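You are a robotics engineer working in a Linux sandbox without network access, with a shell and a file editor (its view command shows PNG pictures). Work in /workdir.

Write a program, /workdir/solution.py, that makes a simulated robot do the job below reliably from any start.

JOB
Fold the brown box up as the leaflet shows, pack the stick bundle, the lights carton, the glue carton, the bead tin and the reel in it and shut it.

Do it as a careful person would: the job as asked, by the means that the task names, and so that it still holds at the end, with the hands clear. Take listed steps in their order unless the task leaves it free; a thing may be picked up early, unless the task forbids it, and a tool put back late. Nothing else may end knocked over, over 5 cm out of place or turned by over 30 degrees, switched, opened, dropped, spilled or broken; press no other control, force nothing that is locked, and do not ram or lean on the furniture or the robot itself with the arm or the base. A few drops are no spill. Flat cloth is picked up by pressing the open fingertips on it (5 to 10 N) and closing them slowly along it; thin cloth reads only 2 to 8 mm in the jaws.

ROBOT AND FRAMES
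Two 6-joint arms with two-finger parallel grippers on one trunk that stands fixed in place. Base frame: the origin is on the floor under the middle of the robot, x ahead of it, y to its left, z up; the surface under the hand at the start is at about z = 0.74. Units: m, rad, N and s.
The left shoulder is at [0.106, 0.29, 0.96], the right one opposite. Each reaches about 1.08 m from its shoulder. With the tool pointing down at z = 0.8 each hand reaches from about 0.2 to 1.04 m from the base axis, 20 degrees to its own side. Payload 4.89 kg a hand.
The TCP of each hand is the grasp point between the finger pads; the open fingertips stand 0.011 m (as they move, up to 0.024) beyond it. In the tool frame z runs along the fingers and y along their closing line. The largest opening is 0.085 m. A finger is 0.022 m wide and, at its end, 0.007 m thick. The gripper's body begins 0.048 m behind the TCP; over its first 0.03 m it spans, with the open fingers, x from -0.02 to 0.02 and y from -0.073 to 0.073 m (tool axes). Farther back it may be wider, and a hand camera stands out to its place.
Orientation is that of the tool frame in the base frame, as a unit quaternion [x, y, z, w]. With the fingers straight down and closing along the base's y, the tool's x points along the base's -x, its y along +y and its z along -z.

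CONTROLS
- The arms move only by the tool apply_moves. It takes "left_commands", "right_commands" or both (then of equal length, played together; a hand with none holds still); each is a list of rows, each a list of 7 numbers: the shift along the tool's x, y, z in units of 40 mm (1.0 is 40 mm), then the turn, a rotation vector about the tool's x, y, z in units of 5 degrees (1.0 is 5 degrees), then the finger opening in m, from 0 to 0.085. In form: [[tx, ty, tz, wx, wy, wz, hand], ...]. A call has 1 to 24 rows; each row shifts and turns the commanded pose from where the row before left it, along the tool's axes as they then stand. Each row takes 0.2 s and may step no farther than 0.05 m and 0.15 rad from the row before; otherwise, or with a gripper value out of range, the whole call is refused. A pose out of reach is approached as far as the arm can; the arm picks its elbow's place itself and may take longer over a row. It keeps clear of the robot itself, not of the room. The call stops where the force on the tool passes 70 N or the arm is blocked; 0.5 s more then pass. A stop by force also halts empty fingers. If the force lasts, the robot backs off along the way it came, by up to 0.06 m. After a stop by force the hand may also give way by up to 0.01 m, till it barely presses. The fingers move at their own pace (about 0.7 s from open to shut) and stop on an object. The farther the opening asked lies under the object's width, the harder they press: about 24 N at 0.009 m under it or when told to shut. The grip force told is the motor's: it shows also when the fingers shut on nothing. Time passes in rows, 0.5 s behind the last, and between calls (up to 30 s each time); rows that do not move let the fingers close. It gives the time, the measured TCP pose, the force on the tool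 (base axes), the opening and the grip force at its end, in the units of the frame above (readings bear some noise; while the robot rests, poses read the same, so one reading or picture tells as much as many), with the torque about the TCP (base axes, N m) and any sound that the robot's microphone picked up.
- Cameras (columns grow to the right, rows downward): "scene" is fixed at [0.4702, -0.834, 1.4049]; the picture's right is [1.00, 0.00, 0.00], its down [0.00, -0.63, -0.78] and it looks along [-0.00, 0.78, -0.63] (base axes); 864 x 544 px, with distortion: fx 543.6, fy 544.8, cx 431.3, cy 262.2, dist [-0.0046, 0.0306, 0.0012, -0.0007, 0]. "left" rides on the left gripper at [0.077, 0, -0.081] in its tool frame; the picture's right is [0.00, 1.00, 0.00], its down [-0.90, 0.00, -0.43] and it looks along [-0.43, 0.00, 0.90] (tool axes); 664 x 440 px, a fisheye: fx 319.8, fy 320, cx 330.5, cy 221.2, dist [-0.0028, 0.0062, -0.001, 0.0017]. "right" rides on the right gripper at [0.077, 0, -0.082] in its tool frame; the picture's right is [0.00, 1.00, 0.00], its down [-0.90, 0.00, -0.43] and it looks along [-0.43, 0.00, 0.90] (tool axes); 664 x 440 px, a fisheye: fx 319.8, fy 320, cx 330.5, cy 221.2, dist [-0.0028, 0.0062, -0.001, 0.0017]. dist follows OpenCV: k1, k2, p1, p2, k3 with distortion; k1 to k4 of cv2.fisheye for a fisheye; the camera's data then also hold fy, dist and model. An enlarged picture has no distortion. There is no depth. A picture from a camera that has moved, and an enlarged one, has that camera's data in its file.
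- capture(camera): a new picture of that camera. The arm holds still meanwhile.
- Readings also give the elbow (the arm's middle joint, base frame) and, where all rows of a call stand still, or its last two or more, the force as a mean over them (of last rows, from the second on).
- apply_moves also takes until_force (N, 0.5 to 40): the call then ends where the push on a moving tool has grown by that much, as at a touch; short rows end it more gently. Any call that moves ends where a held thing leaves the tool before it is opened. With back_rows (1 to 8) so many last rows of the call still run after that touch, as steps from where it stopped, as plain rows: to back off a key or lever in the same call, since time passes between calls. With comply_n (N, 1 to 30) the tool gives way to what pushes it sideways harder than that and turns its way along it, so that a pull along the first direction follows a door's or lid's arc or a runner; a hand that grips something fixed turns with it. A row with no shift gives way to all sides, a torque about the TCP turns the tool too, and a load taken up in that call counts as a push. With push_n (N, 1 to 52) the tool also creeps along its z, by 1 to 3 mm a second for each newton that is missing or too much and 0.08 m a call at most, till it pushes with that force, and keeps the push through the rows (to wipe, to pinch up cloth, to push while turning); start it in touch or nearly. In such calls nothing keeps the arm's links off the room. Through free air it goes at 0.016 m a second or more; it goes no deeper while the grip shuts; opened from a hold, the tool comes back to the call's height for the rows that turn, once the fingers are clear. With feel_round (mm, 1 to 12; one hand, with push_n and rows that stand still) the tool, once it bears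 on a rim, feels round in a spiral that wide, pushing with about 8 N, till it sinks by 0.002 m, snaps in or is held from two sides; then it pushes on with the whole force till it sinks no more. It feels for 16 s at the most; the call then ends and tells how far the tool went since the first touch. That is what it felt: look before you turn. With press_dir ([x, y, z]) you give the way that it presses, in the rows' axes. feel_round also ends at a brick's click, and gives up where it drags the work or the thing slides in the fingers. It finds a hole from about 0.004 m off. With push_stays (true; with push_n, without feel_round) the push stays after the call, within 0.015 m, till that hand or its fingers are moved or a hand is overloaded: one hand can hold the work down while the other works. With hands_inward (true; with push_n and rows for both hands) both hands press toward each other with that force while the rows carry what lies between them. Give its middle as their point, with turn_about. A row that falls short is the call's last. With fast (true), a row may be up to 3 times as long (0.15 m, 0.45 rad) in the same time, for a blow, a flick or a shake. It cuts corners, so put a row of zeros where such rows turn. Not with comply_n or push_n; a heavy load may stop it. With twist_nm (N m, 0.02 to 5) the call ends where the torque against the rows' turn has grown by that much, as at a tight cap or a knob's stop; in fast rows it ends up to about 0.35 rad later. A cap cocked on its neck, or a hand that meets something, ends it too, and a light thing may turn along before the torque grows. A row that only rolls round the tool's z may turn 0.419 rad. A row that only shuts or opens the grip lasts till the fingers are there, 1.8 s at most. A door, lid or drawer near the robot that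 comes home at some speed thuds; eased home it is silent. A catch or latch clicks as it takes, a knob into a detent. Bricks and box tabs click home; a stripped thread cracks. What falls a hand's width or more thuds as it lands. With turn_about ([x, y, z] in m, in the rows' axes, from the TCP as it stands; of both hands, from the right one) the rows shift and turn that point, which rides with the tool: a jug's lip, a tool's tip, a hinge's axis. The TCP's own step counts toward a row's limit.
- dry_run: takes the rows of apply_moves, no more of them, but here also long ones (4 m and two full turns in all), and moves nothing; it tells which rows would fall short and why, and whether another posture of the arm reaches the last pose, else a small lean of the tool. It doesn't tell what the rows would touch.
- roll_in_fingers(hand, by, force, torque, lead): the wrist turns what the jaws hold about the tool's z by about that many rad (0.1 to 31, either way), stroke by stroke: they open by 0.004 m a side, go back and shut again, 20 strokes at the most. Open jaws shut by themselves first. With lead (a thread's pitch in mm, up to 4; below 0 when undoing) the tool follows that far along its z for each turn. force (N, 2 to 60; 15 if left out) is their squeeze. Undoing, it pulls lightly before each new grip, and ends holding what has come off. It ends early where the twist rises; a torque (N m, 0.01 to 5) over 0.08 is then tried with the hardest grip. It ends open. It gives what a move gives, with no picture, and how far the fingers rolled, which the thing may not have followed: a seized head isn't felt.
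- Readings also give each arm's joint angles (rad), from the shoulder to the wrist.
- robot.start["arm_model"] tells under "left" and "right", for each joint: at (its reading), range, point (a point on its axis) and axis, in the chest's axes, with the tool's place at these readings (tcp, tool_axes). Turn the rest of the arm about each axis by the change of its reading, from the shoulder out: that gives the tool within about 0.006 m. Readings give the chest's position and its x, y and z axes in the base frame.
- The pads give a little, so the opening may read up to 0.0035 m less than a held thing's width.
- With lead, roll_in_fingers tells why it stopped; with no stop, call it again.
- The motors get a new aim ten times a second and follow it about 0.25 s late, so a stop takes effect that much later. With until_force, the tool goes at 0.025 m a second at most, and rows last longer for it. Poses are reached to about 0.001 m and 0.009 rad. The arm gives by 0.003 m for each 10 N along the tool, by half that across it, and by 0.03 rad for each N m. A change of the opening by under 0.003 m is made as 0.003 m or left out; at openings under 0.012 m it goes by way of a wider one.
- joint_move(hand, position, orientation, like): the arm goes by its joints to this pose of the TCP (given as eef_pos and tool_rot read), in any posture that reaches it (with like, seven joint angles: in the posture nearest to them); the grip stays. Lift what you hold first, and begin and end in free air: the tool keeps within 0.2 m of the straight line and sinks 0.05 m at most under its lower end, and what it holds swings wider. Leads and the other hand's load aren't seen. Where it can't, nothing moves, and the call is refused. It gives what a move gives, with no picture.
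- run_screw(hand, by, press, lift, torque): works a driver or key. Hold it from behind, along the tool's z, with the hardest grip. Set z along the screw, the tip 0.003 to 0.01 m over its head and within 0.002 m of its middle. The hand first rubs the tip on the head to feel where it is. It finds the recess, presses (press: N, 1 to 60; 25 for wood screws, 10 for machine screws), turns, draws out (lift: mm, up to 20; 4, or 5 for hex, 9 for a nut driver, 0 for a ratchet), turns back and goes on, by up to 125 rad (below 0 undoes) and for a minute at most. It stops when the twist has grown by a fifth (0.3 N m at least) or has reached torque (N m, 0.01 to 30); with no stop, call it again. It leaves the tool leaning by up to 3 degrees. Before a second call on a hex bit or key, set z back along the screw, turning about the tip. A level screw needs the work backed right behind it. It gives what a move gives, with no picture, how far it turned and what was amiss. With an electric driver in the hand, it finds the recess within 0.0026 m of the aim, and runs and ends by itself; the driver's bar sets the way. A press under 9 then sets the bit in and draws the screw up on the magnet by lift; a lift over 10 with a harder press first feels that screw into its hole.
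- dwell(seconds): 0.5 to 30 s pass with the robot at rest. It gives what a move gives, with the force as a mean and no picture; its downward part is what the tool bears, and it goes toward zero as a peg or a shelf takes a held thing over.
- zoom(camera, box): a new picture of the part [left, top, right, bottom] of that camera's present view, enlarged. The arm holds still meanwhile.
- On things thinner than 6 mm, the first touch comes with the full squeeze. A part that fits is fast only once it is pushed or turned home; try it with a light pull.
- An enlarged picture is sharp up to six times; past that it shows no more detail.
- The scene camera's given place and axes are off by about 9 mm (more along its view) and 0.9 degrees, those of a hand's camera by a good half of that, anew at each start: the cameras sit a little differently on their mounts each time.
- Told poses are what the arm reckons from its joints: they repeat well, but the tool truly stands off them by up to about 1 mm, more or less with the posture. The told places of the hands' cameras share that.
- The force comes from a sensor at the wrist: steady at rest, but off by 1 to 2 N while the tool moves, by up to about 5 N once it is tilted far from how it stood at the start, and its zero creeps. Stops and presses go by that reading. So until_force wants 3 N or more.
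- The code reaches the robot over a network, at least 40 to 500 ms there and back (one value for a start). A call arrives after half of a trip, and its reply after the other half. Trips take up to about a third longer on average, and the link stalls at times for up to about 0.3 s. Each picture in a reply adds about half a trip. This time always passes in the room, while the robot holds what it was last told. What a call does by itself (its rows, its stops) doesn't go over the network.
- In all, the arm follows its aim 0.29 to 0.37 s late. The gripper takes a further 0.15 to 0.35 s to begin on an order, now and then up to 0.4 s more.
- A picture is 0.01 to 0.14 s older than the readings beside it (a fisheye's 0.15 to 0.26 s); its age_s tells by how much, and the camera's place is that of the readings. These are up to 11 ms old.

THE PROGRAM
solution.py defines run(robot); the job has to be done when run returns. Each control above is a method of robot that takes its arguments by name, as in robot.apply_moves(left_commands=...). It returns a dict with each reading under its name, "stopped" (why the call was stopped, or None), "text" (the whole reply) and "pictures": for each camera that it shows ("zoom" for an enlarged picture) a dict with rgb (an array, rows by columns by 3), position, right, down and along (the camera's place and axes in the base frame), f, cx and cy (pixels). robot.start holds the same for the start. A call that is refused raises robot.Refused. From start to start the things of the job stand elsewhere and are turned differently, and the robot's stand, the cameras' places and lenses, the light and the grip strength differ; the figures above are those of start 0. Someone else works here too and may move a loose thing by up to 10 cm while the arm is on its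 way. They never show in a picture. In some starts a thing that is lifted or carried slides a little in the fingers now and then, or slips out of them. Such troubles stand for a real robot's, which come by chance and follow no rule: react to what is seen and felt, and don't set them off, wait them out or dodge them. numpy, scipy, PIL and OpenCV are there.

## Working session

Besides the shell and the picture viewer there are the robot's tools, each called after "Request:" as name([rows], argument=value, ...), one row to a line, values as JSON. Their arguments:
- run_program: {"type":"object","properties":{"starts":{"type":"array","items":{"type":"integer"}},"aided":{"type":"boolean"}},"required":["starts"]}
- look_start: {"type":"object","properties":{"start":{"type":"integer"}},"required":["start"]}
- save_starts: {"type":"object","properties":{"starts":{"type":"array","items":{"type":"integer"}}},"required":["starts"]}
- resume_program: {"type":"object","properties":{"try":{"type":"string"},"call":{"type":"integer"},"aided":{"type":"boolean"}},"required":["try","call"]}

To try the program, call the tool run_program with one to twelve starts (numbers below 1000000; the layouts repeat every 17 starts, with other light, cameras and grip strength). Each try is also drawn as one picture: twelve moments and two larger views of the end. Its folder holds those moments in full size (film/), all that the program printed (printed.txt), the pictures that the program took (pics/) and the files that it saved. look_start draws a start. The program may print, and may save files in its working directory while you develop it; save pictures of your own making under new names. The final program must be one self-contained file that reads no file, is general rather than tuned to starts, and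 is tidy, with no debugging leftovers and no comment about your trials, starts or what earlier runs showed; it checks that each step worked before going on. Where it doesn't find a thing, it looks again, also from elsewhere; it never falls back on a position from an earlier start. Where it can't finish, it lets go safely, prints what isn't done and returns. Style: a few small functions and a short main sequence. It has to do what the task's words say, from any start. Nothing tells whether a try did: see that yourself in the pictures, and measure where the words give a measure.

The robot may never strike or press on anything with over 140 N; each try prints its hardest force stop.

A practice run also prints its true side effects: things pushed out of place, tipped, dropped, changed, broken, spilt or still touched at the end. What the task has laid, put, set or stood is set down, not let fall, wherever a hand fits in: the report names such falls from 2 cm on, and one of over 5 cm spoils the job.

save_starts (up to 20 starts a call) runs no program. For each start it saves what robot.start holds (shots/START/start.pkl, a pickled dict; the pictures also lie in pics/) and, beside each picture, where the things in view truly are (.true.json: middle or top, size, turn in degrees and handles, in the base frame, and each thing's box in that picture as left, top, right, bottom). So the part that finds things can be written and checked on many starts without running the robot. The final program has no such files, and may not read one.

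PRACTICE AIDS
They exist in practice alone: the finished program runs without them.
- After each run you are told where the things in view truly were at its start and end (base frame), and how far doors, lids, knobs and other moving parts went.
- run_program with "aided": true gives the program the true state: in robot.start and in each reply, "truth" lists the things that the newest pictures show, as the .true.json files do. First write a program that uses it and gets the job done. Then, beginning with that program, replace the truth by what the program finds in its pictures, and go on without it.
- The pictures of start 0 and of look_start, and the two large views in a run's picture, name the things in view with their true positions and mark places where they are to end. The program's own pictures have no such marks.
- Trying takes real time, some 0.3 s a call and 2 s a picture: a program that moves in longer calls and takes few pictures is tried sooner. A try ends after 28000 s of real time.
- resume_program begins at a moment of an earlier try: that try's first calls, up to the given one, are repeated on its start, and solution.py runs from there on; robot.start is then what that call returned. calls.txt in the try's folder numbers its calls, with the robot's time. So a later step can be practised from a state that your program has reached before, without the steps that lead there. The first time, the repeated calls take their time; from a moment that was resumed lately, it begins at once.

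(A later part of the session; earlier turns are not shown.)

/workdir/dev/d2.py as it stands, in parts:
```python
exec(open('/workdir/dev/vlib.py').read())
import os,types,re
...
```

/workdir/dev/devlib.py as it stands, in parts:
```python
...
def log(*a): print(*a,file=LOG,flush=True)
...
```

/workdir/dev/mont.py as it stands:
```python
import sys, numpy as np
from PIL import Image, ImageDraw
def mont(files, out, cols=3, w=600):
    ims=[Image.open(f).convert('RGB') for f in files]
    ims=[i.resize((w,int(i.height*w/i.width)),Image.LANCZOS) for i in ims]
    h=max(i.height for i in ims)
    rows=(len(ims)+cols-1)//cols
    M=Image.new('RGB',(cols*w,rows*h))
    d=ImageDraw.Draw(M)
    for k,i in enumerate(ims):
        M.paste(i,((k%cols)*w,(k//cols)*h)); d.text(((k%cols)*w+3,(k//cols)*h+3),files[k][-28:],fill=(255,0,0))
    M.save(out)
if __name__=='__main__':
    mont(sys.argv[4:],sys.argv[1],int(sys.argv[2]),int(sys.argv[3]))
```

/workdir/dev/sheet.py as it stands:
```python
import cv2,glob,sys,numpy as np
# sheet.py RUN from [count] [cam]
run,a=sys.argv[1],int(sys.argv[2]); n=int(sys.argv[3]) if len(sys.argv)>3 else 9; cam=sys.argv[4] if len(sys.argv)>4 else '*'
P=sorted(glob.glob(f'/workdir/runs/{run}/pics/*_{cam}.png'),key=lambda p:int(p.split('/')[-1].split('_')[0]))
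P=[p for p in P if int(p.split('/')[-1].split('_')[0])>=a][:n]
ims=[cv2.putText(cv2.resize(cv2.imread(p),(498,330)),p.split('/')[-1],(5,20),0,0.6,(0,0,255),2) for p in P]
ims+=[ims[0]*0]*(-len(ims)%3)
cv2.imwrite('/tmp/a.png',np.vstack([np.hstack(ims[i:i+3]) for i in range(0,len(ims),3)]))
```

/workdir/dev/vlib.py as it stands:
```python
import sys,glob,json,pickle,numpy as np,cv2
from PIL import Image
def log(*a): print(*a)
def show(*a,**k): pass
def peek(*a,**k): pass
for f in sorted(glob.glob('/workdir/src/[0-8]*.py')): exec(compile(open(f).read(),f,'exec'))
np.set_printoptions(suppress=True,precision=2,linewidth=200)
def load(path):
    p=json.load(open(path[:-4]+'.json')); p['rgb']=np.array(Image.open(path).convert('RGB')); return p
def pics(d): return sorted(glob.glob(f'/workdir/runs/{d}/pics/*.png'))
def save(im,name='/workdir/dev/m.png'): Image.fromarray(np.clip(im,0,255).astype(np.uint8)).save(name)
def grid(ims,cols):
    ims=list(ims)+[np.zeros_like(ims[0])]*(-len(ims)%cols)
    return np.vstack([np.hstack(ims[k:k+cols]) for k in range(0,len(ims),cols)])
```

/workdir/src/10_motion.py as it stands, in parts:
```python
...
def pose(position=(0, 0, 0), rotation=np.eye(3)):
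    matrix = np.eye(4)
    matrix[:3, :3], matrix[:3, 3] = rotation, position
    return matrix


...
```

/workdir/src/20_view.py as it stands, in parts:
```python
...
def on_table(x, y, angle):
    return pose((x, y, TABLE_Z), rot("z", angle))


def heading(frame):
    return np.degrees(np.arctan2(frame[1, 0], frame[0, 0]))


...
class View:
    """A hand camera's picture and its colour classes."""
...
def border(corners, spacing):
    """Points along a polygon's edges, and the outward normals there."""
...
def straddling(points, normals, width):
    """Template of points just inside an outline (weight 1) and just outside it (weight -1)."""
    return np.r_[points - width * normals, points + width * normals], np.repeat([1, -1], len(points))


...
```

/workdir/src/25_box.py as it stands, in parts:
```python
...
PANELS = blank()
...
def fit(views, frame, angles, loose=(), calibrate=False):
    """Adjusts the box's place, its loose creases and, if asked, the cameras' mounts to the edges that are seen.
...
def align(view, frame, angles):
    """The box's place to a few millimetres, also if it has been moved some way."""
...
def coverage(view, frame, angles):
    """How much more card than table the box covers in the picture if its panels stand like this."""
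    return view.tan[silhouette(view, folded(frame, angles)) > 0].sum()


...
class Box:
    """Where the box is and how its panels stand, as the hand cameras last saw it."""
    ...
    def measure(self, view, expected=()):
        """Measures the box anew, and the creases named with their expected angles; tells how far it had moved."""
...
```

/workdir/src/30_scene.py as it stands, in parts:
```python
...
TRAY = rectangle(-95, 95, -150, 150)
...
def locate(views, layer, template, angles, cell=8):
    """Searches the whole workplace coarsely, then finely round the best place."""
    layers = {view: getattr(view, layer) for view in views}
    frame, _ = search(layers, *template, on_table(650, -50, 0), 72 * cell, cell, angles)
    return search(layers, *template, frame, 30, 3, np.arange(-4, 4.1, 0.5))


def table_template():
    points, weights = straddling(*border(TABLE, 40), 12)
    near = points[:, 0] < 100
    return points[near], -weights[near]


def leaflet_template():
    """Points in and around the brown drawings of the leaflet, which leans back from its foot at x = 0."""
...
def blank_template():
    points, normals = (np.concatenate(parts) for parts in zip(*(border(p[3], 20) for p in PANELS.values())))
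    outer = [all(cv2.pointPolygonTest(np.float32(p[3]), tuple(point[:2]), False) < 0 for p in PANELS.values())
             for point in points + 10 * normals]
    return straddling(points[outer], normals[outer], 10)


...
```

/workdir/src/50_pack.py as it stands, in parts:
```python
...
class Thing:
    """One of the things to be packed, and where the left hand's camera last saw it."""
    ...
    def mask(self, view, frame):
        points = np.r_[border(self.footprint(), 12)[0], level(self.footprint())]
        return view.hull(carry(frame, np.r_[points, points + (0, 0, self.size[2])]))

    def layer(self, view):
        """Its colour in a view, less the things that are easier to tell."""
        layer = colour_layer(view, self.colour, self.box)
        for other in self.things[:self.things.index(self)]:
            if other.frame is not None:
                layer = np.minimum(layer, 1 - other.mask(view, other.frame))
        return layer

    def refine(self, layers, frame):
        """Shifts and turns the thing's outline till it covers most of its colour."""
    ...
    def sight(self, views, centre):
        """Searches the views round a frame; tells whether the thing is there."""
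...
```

View /tmp/a.png

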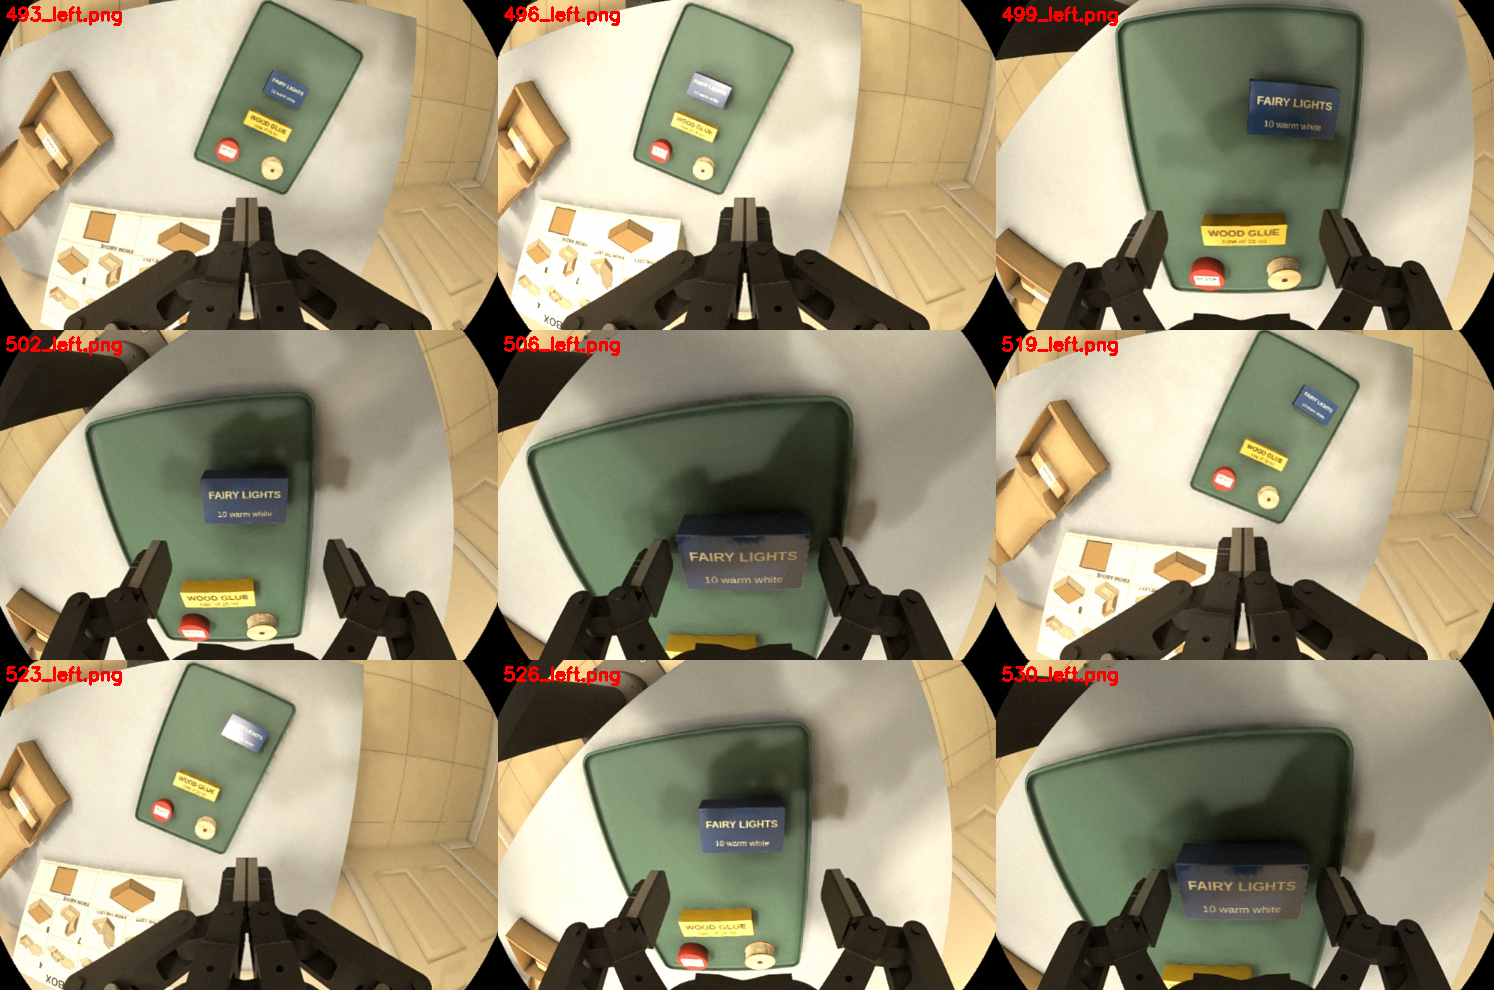

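```bash
cd /workdir && ls runs/075_start227/pics/*.png | tail -32 | xargs -n1 basename | tr '\n' ' '; echo; ls runs/075_start228/pics/*.png | tail -90 | xargs -n1 basename | sed 's/.png//;s/_left/l/;s/_right/r/' | tr '\n' ' '; cat runs/075_start228/printed.txt
```

```text
592_left.png 596_left.png 599_right.png 604_left.png 608_left.png 611_left.png 615_left.png 619_left.png 622_right.png 627_left.png 630_left.png 633_left.png 637_left.png 645_right.png 651_left.png 654_left.png 657_left.png 661_left.png 665_left.png 668_right.png 675_left.png 680_right.png 700_right.png 702_right.png 710_right.png 717_left.png 723_right.png 731_right.png 745_right.png 759_right.png 774_right.png 788_right.png 
287r 306r 315r 324r 343r 351l 360l 373l 387l 415l 435r 443r 457r 479r 493r 507r 515r 527r 537r 552r 560r 572r 583r 593r 606r 616r 623l 626l 629l 633l 637l 647r 652l 655l 658l 661l 664l 667l 670l 673l 676l 679l 682l 685l 688l 692l 695l 698l 701l 704l 714r 719l 722l 725l 728l 731l 734l 737l 744l 748l 752l 755r 760l 763l 766l 770l 774l 777r 783l 786l 789l 794l 798l 801r 806l 809l 812l 816l 820l 823r 828l 831l 834l 838l 842l 845r 853l 858r 877r 879r 
```

```bash
cd /workdir && python3 dev/sheet.py 075_start227 680 6 && cp /tmp/a.png /tmp/b.png && python3 dev/sheet.py 075_start228 623 12 left
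```

```text
(no output)
```

View /tmp/b.png

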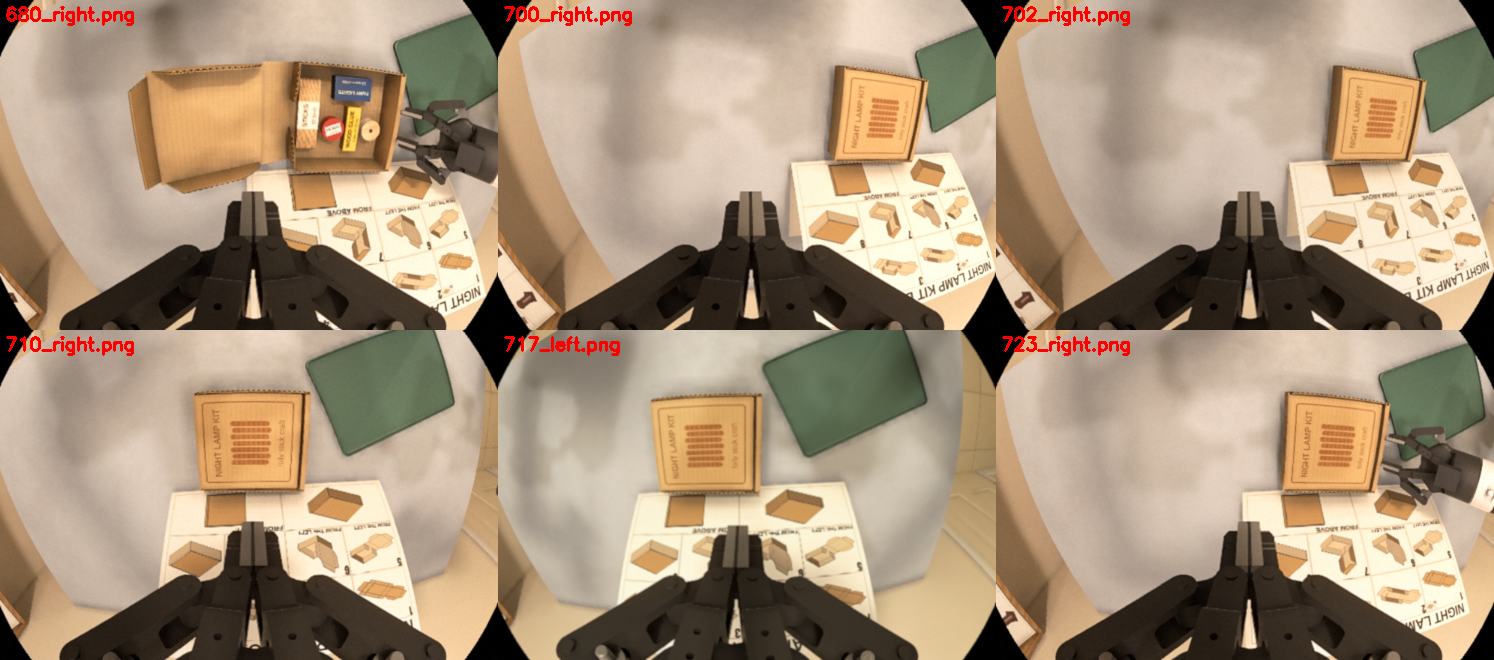

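View /tmp/a.png

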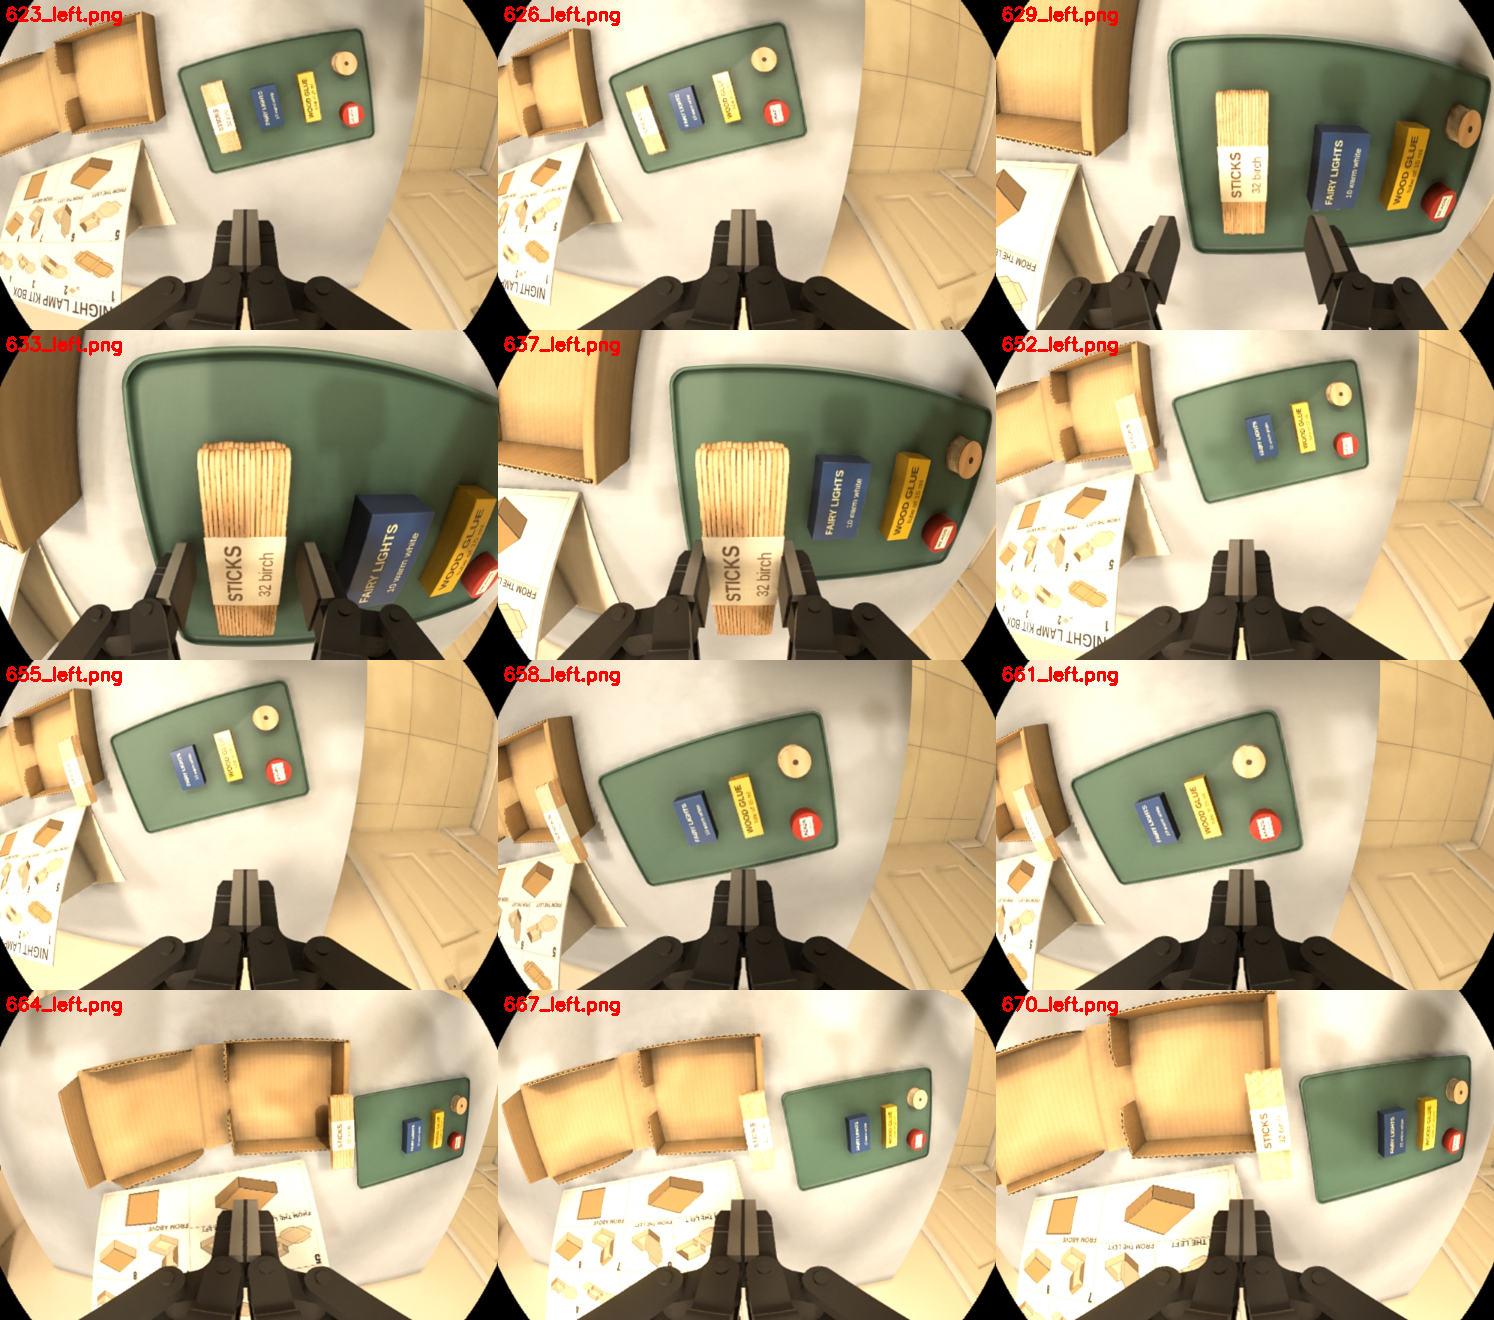

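```bash
cd /workdir && cat > dev/off.py <<'EOF'
# offline state of a final-build run: place, mounts, views by picture number
exec(open('/workdir/dev/vlib.py').read())
import os,types
def note_look(*a): pass
class Off:
    def __init__(s,run):
        s.d='/workdir/runs/'+run; s.M=np.zeros((2,6))
        s.P={int(os.path.basename(p).split('_')[0]):p for p in glob.glob(s.d+'/pics/*.png') if '/000_' not in p}
        s.N=sorted(s.P); c=s.d+'/off.pkl'
        if os.path.exists(c): s.place,s.M=pickle.load(open(c,'rb')); return
        V=[s.view(n) for n in s.N[:4]]
        wanted = {"table": ("tan", table_template(), range(-88, 90, 2)),"leaflet": ("tan", leaflet_template(), range(-80, 81, 4)),
              "tray": ("green", straddling(*border(TRAY, 25), 12), range(-90, 90, 5)),"box": ("tan", blank_template(), range(-80, 81, 3))}
        s.place={k:locate(V,*h)[0] for k,h in wanted.items()}
        hands=''.join('l' if 'left' in s.P[n] else 'r' for n in s.N); k=hands.index('llllrrrr')
        V=[s.view(n) for n in s.N[k:k+8]]; A=dict.fromkeys(PANELS,0.)
        f=locate(V[:1]+V[4:5],*wanted['box'])[0]
        print('cal',fit(V,align(V[-1],f,A),A,calibrate=True)[2],s.M.ravel())
        pickle.dump((s.place,s.M),open(c,'wb'))
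    def view(s,n): return View(load(s.P[n]),'left' if 'left' in s.P[n] else 'right',s.M)
    def box(s,x,y,h,**a):
        b=Box(types.SimpleNamespace(),s.place); b.frame=on_table(x,y,h)
        b.angles.update({n:90 for n in PANELS if n[0] in('side','ear','wing') or n in('front','rim','inner')}); b.angles.update({'back':35,'flap':56,**a}); return b
EOF
cat > /tmp/m5.py <<'EOF'
exec(open('/workdir/dev/off.py').read())
o=Off('075_start227'); b=o.box(513,-190,-8,back=90,lid=90,flap=90)
print(b.measure(o.view(700),{'lid':90}),b.angles['lid'],b.frame[:2,3],heading(b.frame))
V=o.view(702); c0=coverage(V,b.frame,b.angles)
print(c0); print(np.array([[coverage(V,b.frame,{**b.angles,'back':k,'lid':a,'flap':56})-c0 for a in range(0,81,10)] for k in range(40,91,10)]).astype(int))
b=o.box(513,-190,-8,back=90,lid=90,flap=90);V=o.view(700)
print([(a,int(coverage(V,b.frame,{**b.angles,'lid':a}))) for a in range(60,111,5)])
o=Off('075_start224'); b=o.box(454,-151,31)
for name,n0,n,f in(('stick bundle',450,454,(342,316,65)),('stick bundle',476,480,(342,316,65)),('lights carton',502,506,(383,338,150)),('lights carton',526,530,(383,338,150))):
    T=[];t=Thing(name,b,T);T.append(t)
    print(t.sight([o.view(n0)],on_table(*f)@pose((0,0,3))),t.frame[:3,3],heading(t.frame))
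    V=o.view(n); L=t.layer(V); seen=t.refine({V:L},t.frame); ins=L[(t.mask(V,seen)>.5)&(L!=0)]
    ch=np.linalg.inv(t.frame)@seen; print(ch[:2,3],heading(ch),(ins==1).mean(),len(ins))
    save(np.hstack([V.rgb,np.dstack([L*127+128,L*127+128,255*t.mask(V,seen)])]),f'/tmp/c{n}.png')
save(np.vstack([np.array(Image.open(f'/tmp/c{n}.png')) for n in(454,506)]),'/tmp/a.png')
EOF
python3 /tmp/m5.py
```

```text
cal 114 [  5.27   0.34 -11.76   0.01  -0.25   0.23  -1.87   1.12  -3.2   -0.3   -0.42   0.01]
3.5015932651687423 90.0 [ 514.99 -187.43] -8.122951293081464
14384.367209498087
[[-18325 -15468 -11276  -6011  -2480  -2314  -2887  -3877  -4339]
 [-14627 -10043  -4056  -1702  -1744  -3067  -3988  -4314  -3959]
 [ -8336  -1811   -945  -1264  -3010  -4046  -4185  -3740  -3088]
 [    17     29  -1497  -3059  -4125  -4130  -3570  -2808  -1991]
 [  -302  -2304  -3801  -4825  -4751  -4053  -3226  -2373  -1459]
 [ -3036  -4580  -5633  -5430  -4520  -3546  -2665  -1765   -655]]
[(60, 12389), (65, 12662), (70, 12969), (75, 13359), (80, 13822), (85, 14282), (90, 14213), (95, 14213), (100, 14213), (105, 14213), (110, 14213)]
cal 160 [ 2.59 -1.98 -9.6  -0.17 -0.53  0.74  0.71  0.9   8.19 -0.24  0.01 -0.23]Traceback (most recent call last):
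  File "/tmp/m5.py", line 11, in <module>
    print(t.sight([o.view(n0)],on_table(*f)@pose((0,0,3))),t.frame[:3,3],heading(t.frame))
          ~~~~~~~^^^^^^^^^^^^^^^^^^^^^^^^^^^^^^^^^^^^^^^^^
  File "/workdir/src/50_pack.py", line 97, in sight
    note_thing(self, self.frame if score > 0.55 else None, score)  # dev
    ^^^^^^^^^^
NameError: name 'note_thing' is not defined
```

View /tmp/a.png

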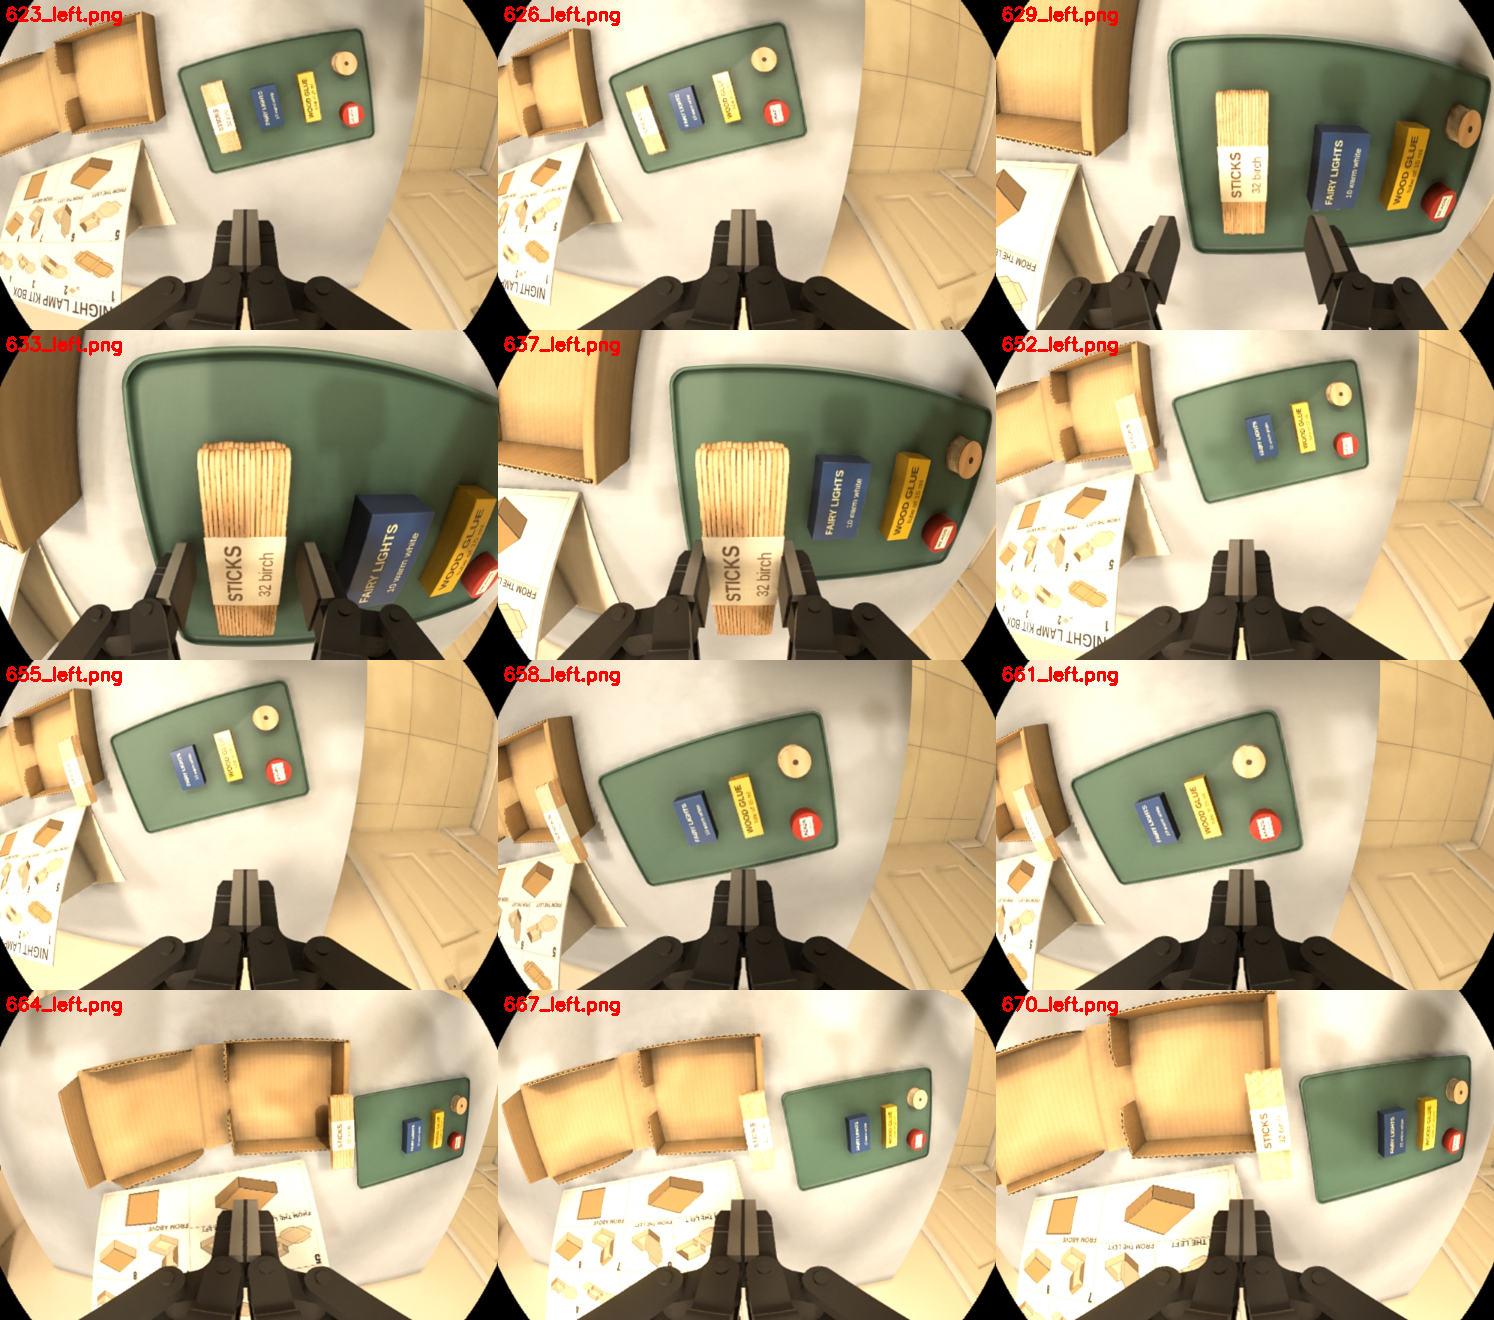

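```bash
cd /workdir && sed -i 's/^def note_look(\*a): pass/def note_look(*a): pass\ndef note_thing(*a): pass/' dev/off.py && sed -i '2,7d' /tmp/m5.py && python3 /tmp/m5.py; cp /tmp/a.png /tmp/b.png; ls runs/075_start222/pics/*.png | tail -34 | xargs -n1 basename | sed 's/.png//;s/_left/l/;s/_right/r/' | tr '\n' ' '; n=$(ls runs/075_start222/pics/*.png | tail -9 | head -1 | xargs basename | cut -c1-3); python3 dev/sheet.py 075_start222 $n 9
```

```text
True [342.2 314.5 743. ] 64.40684354162686
[0.58 0.26] 0.04187620006110886 0.9923920994879297 20505
True [343.41 315.06 743.  ] 63.12523569589234
[ 0.37 -0.19] 0.13159881555600042 0.9923264907135875 20460
True [382.77 339.26 743.  ] 150.3401090531107
[13.96 -1.52] 31.024394479344984 0.35563114134542706 2646
True [383.05 339.14 743.  ] 150.9127330923692
[14.54 -2.06] 29.744646235408787 0.3932541203526255 2609
475l 478l 481l 485l 489l 492r 498l 501l 504l 508l 512l 515r 520l 523l 527l 531l 535l 538r 543l 546l 549l 553l 557l 560r 566l 569l 572l 576l 580l 583r 590l 596r 616r 618r 
```

View /tmp/b.png

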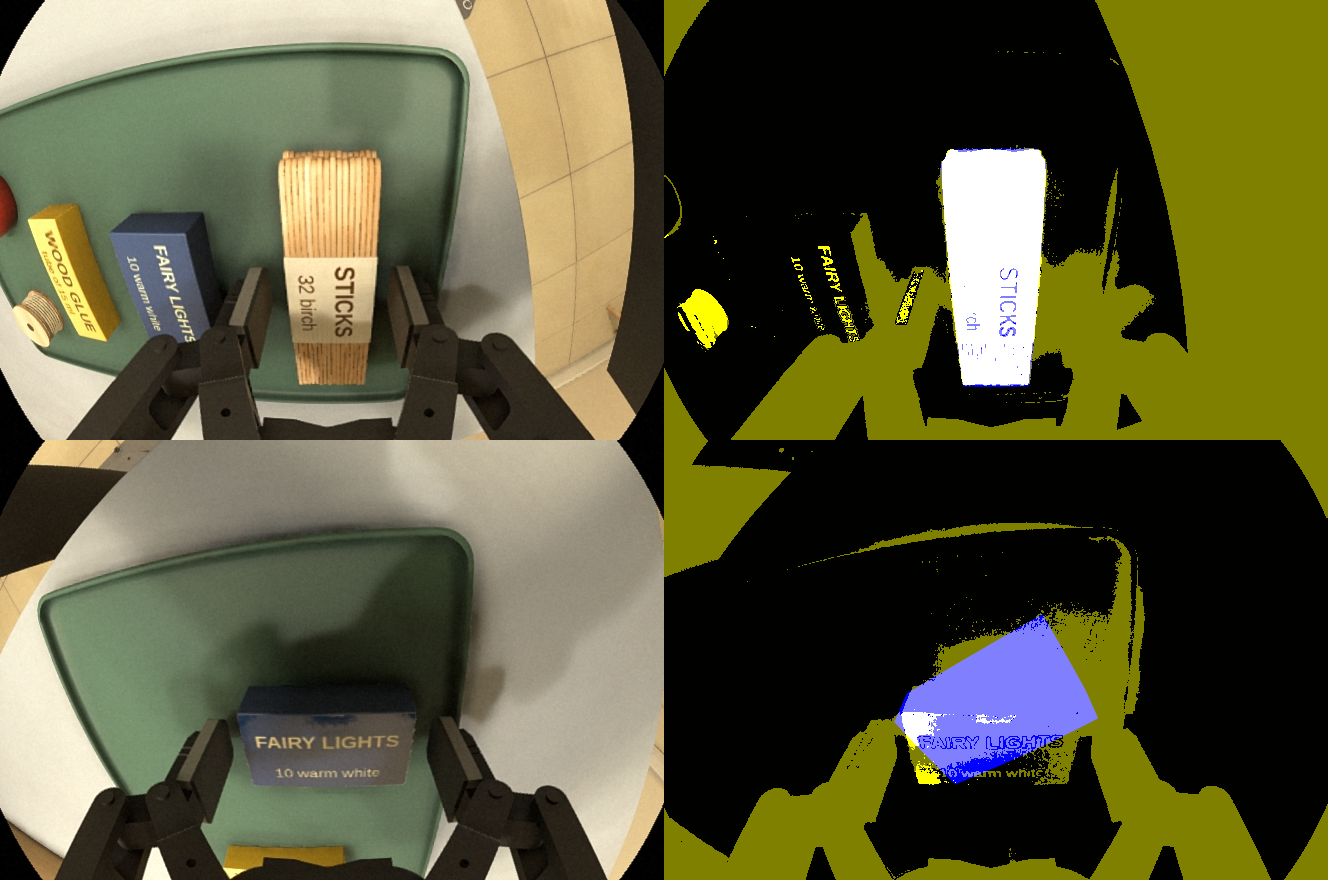

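View /tmp/a.png

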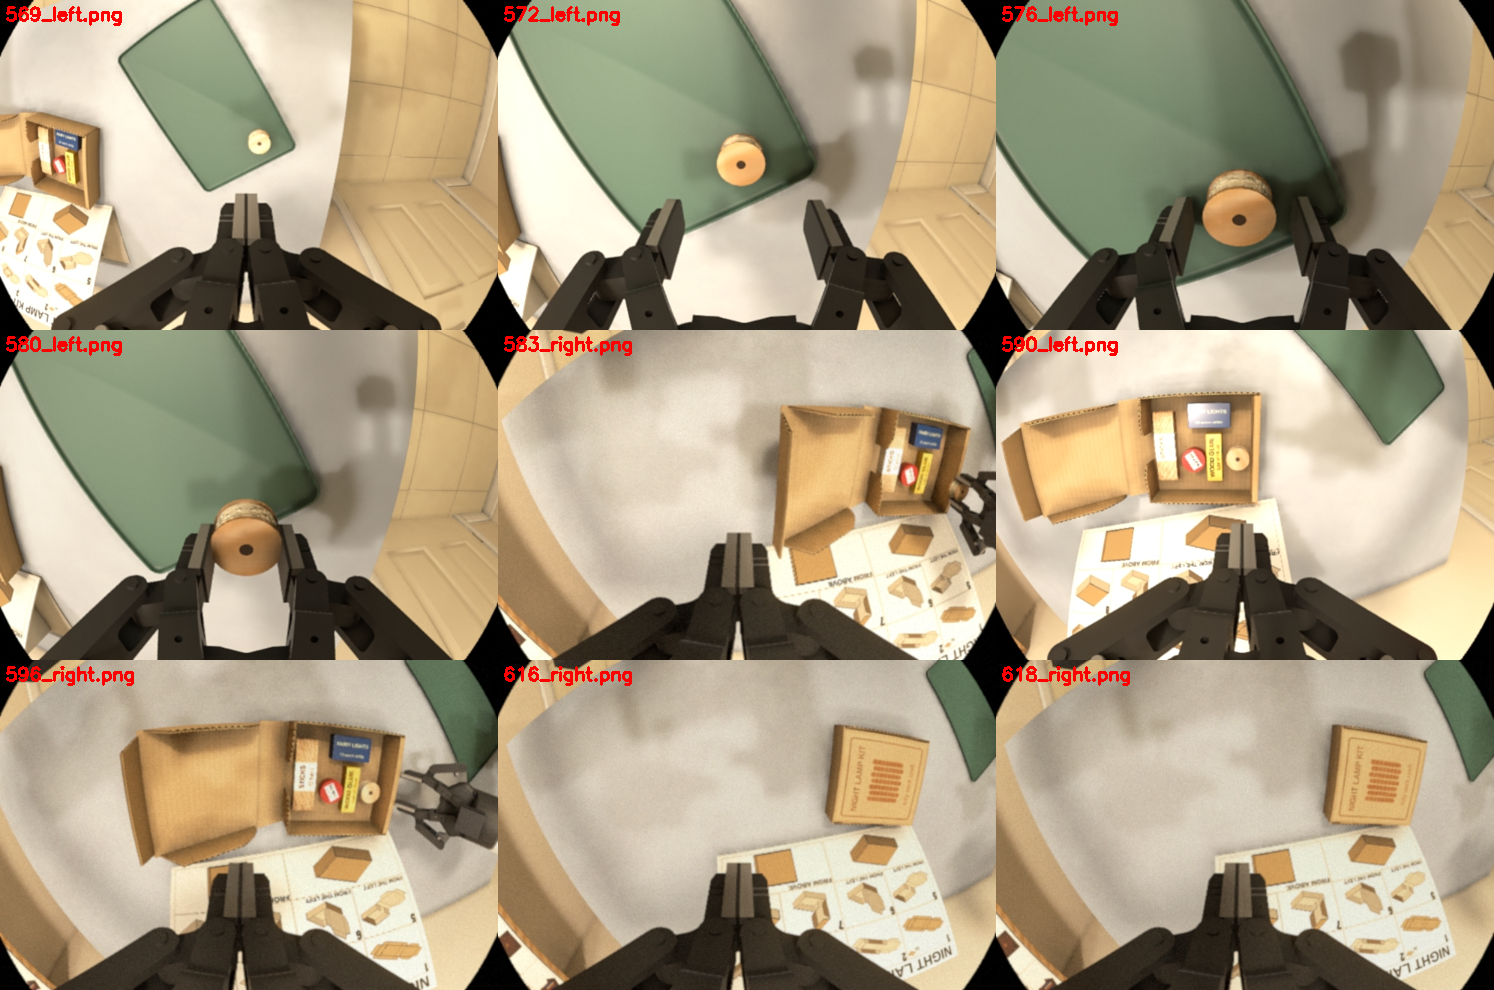

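```bash
cd /workdir && cat dev/pk.py; python3 - <<'EOF'
import glob,re,numpy as np
for g in('052','056'):
  for d in sorted(glob.glob(f'/workdir/runs/{g}*')):
    L=open(d+'/log.txt').read()
    if '== shutting' not in L: continue
    pre,rest=L.split('== packing',1); pk=rest.split('== shutting')[0]
    f=lambda s:[tuple(map(float,m)) for m in re.findall(r'look#\d+. n=\d+ \S+ err (\S+),(\S+),(\S+)',s)]
    print(d[-12:],'before',f(pre)[-1],'packing',f(pk))
EOF
grep -A12 "== packing the bead" runs/056_start*/log.txt | head -30 | cut -c1-200; sed -n '/def note_look/,/^def /p;/def note_thing/,/^def /p;/def report/,/^def /p' dev/devlib.py
```

```text
import sys,glob,os,subprocess
# usage: pk.py cols width run_start:n,n,n ...   (n = look number in the log)
F=[]
for a in sys.argv[3:]:
    d,ks=a.split(':'); P=[p for p in sorted(glob.glob(f'/workdir/runs/{d}/pics/*.png'),key=lambda p:int(os.path.basename(p).split('_')[0])) if '/000_' not in p]
    F+=[P[int(k)-1] for k in ks.split(',')]
subprocess.run(['python3','/workdir/dev/mont.py','/workdir/dev/m.png',*sys.argv[1:3],*F])
s/052_start1 before (-0.3, 1.1, 0.2) packing [(-0.6, 1.6, 0.3), (-0.4, 1.9, 0.2), (-0.7, 2.2, 0.1), (-0.7, 2.1, -0.1), (-0.5, 2.3, 0.0)]
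052_start104 before (-0.2, 1.4, -0.2) packing [(0.5, 2.6, -0.2), (0.4, 2.9, -0.3), (0.3, 2.6, -0.3), (0.5, 2.7, -0.3), (0.5, 2.8, -0.3)]
s/052_start3 before (0.5, 1.8, 0.1) packing [(0.1, 3.1, -0.0), (0.2, 2.8, 0.0), (0.0, 2.3, 0.0), (0.0, 2.9, -0.0), (-0.0, 2.8, 0.0)]
s/052_start6 before (0.9, 1.1, 0.0) packing [(0.7, 1.4, 0.1), (1.2, 0.8, 0.1), (1.1, 1.1, 0.1), (1.0, 0.9, -0.1), (1.0, 1.2, -0.2), (1.1, 1.4, -0.3)]
s/052_start7 before (-0.5, 1.7, 0.1) packing [(-1.1, 3.4, 0.0), (-1.1, 3.1, 0.2), (-1.4, 2.0, 0.1), (-1.3, 2.4, 0.0), (-1.4, 2.2, 0.0)]
s/052_start8 before (-0.9, 2.0, -0.3) packing [(-1.4, 2.4, -0.2), (-1.3, 2.2, -0.2), (-1.4, 1.3, -0.2), (-1.0, 2.4, -0.2), (-0.9, 2.3, -0.2)]
s/052_start9 before (0.3, -1.3, -0.1) packing [(-0.1, 0.0, -0.1), (-0.1, 0.3, -0.1), (-0.2, 0.0, -0.1), (-0.0, 0.1, -0.1), (-0.1, 0.4, -0.2)]
056_start107 before (-0.9, -0.4, -0.2) packing [(-0.6, -0.0, -0.2), (-0.8, -0.3, -0.2), (-0.7, 0.0, -0.3), (-0.7, -0.4, -0.3), (-0.7, -0.1, -0.4), (-0.6, -0.1, -0.3)]
056_start113 before (-0.1, 1.7, 0.0) packing [(1.1, 2.3, -0.2), (0.9, 2.2, -0.2), (0.7, 2.7, -0.1), (0.9, 2.5, -0.1), (0.9, 3.2, -0.1)]
056_start114 before (-0.6, 1.5, 0.1) packing [(-0.6, 2.2, -0.3), (-0.6, 1.7, -0.2), (-0.8, 1.7, -0.1), (-0.6, 1.9, -0.2), (-0.6, 2.0, -0.2)]
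056_start115 before (1.4, 1.6, -0.1) packing [(1.8, 3.2, -0.2), (1.9, 3.4, -0.2), (2.0, 2.8, -0.2), (1.8, 2.9, -0.3), (2.0, 3.2, -0.2)]
056_start116 before (1.3, 0.2, -0.1) packing [(1.1, 1.1, -0.0), (0.9, 0.9, 0.0), (1.0, 0.5, 0.1), (0.9, 1.2, 0.0), (1.0, 1.0, 0.1)]
056_start117 before (-0.8, 0.8, -0.2) packing [(-1.1, 1.8, -0.2), (-1.3, 1.7, -0.3), (-1.5, 1.4, -0.3), (-1.1, 1.7, -0.2), (-1.4, 1.8, -0.3)]
056_start118 before (-1.7, -0.2, 0.1) packing [(-1.4, 1.2, 0.0), (-1.1, 0.3, 0.1), (-1.2, 1.1, 0.1), (-1.3, 1.1, -0.1), (-1.0, 0.7, 0.1)]
056_start119 before (-1.3, -0.2, 0.1) packing [(-0.9, -0.4, -0.0), (-1.4, -0.6, -0.0), (-1.0, -0.3, -0.0), (-1.1, -0.3, -0.0), (-1.1, 1.0, -0.0), (-1.0, 1.3, -0.0), (-1.0, 1.2, 0.0), (-1.1, 1.1, -0.0), (-1.1, 1.6, 0.0)]
runs/056_start107/log.txt:== packing the bead tin 1193.1 call 490
runs/056_start107/log.txt-  see#68 bead tin 0.79 437,236,0 err -0.5,-0.7,-0.5 yaw -33 tilt 0
runs/056_start107/log.txt-  see#69 bead tin 0.72 437,236,0 err -0.2,-1.0,-0.5 yaw -33 tilt 0
runs/056_start107/log.txt-  at#70 bead tin 0.94 438,236,0 err 0.6,-1.0,-0.5 yaw -33 tilt 0
runs/056_start107/log.txt-  grip | l tip=[-0.1 -0.   5.2] F=[0.3 0.4 1.1] w=38.4 
runs/056_start107/log.txt-  held#71 bead tin 0.00 437,235,-0 err 1.2,-1.0,-0.5 yaw -33 tilt 1
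runs/056_start107/log.txt-  look#72r n=256 520,-259,4.6 err -0.7,-0.1,-0.4 inner:90/87
runs/056_start107/log.txt-STOP stopped in row 2 (left hand): the force on the tool changed by as much as was asked; the commanded pose now lies on the row's line, as far along as th
runs/056_start107/log.txt-  set | l tip=[-0.  -0.6  4.1] F=[ 0.2 -0.7  1.9] w=38.4 
runs/056_start107/log.txt-== packing the reel 1232.0 call 512
runs/056_start107/log.txt-  see#74 reel 0.95 365,191,0 err -0.8,-1.2,-1.0 yaw -33 tilt 0
runs/056_start107/log.txt-  see#75 reel 1.00 366,190,0 err -0.3,-1.6,-1.0 yaw -33 tilt 0
runs/056_start107/log.txt-  at#76 reel 1.00 367,191,0 err 1.2,-1.3,-1.0 yaw -33 tilt 0
--
runs/056_start113/log.txt:== packing the bead tin 1547.8 call 581
runs/056_start113/log.txt-  see#71 bead tin 0.73 585,32,0 err 0.2,2.1,-0.5 yaw -39 tilt 0
runs/056_start113/log.txt-  see#72 bead tin 0.78 586,33,0 err 1.1,2.5,-0.5 yaw -39 tilt 0
runs/056_start113/log.txt-  at#73 bead tin 0.95 586,32,0 err 1.5,2.0,-0.5 yaw -39 tilt 0
runs/056_start113/log.txt-  grip | l tip=[ 0.  -0.3  5.1] F=[ 0.1 -0.4  1. ] w=38.9 
runs/056_start113/log.txt-  held#74 bead tin 0.00 586,34,0 err 1.0,2.1,-1.2 yaw -39 tilt 0
runs/056_start113/log.txt-  look#75r n=156 640,-122,32.9 err 0.9,2.5,-0.1 
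runs/056_start113/log.txt-STOP stopped in row 2 (left hand): the force on the tool changed by as much as was asked; the commanded pose now lies on the row's line, as far along as th
runs/056_start113/log.txt-  set | l tip=[-0.  -0.4  4. ] F=[-0.3  0.6  0.8] w=38.9 
runs/056_start113/log.txt-== packing the reel 1590.8 call 603
runs/056_start113/log.txt-  see#77 reel 1.00 650,85,0 err 0.3,1.8,-1.0 yaw -39 tilt 0
runs/056_start113/log.txt-  see#78 reel 0.95 651,86,0 err 1.2,2.6,-1.0 yaw -39 tilt 0
runs/056_start113/log.txt-  at#79 reel 1.00 652,85,0 err 1.7,2.3,-1.0 yaw -39 tilt 0
--
runs/056_start114/log.txt:== packing the bead tin 1288.9 call 523
runs/056_start114/log.txt-  see#68 bead tin 0.69 339,49,0 err -0.6,1.2,-0.5 yaw 24 tilt 0
def note_look(box,F,A,n):
    T=LAST['T']; s=f"  look#{LAST['n']}{LAST['hand'][0]} n={n} {F[0,3]:.0f},{F[1,3]:.0f},{heading(F):.1f}"
    pickle.dump((box.frame,box.angles,F,A,box.arms.mounts),open(f"look{LAST['n']}.pkl",'wb'))
    if 'brown box' in T:
        E=np.linalg.inv(true_frame(T))@F; s+=f" err {E[0,3]:.1f},{E[1,3]:.1f},{heading(E):.1f}"
        tr={NAMES[k[10:]]:v['now'] for k,v in T.items() if 'now' in v and k[10:] in NAMES}; tr['base']=T['brown box']['tilt']
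        if 'back' in tr: tr['back']-=tr['base']
        s+=' '+' '.join(f"{nm(k)}:{A[k]:.0f}/{v:.0f}" for k,v in tr.items() if abs(A[k]-v)>3 or abs(A[k]-box.angles[k])>6)
    else: s+=' '+' '.join(f"{nm(k)}:{v:.0f}" for k,v in A.items() if abs(v-box.angles[k])>6)
    log(s)
def show(A,B,tag,hands=HANDS,quiet=False):
def note_thing(th,F,score,tag='see'):
    t=LAST['T'].get(th.name); first=th is min([x for x in th.things if not x.packed],key=lambda x:list(THINGS).index(x.name))
    if F is None:
        if first: log(f"  not seen #{LAST['n']} {th.name} {score:.2f}",t and (np.array(t['centre'])*1000,t.get('tilt')))
        return
    s=f"  {tag}#{LAST['n']} {th.name} {score:.2f} {F[0,3]:.0f},{F[1,3]:.0f},{heading(F):.0f}"; e=[0]
    if t:
        e=carry(np.linalg.inv(F@pose((0,0,th.size[2]/2))),np.array(t['centre'])*1000); s+=f" err {-e[0]:.1f},{-e[1]:.1f},{-e[2]:.1f} yaw {(heading(F)-t['yaw']+45)%90-45:.0f} tilt {t.get('tilt')}"
    if first or np.abs(e).max()>7: log(s if first else s.replace('see#','other#'))

CALLS=[0]
class Counting:
    def __init__(s,r): s.r=r; s.start=r.start; s.Refused=r.Refused
    def __getattr__(s,n):
        def f(*a,**k): CALLS[0]+=1; return getattr(s.r,n)(*a,**k)
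        return f
def report(arms):
def report(arms):
    log('t',arms.reading['time_s'])
```

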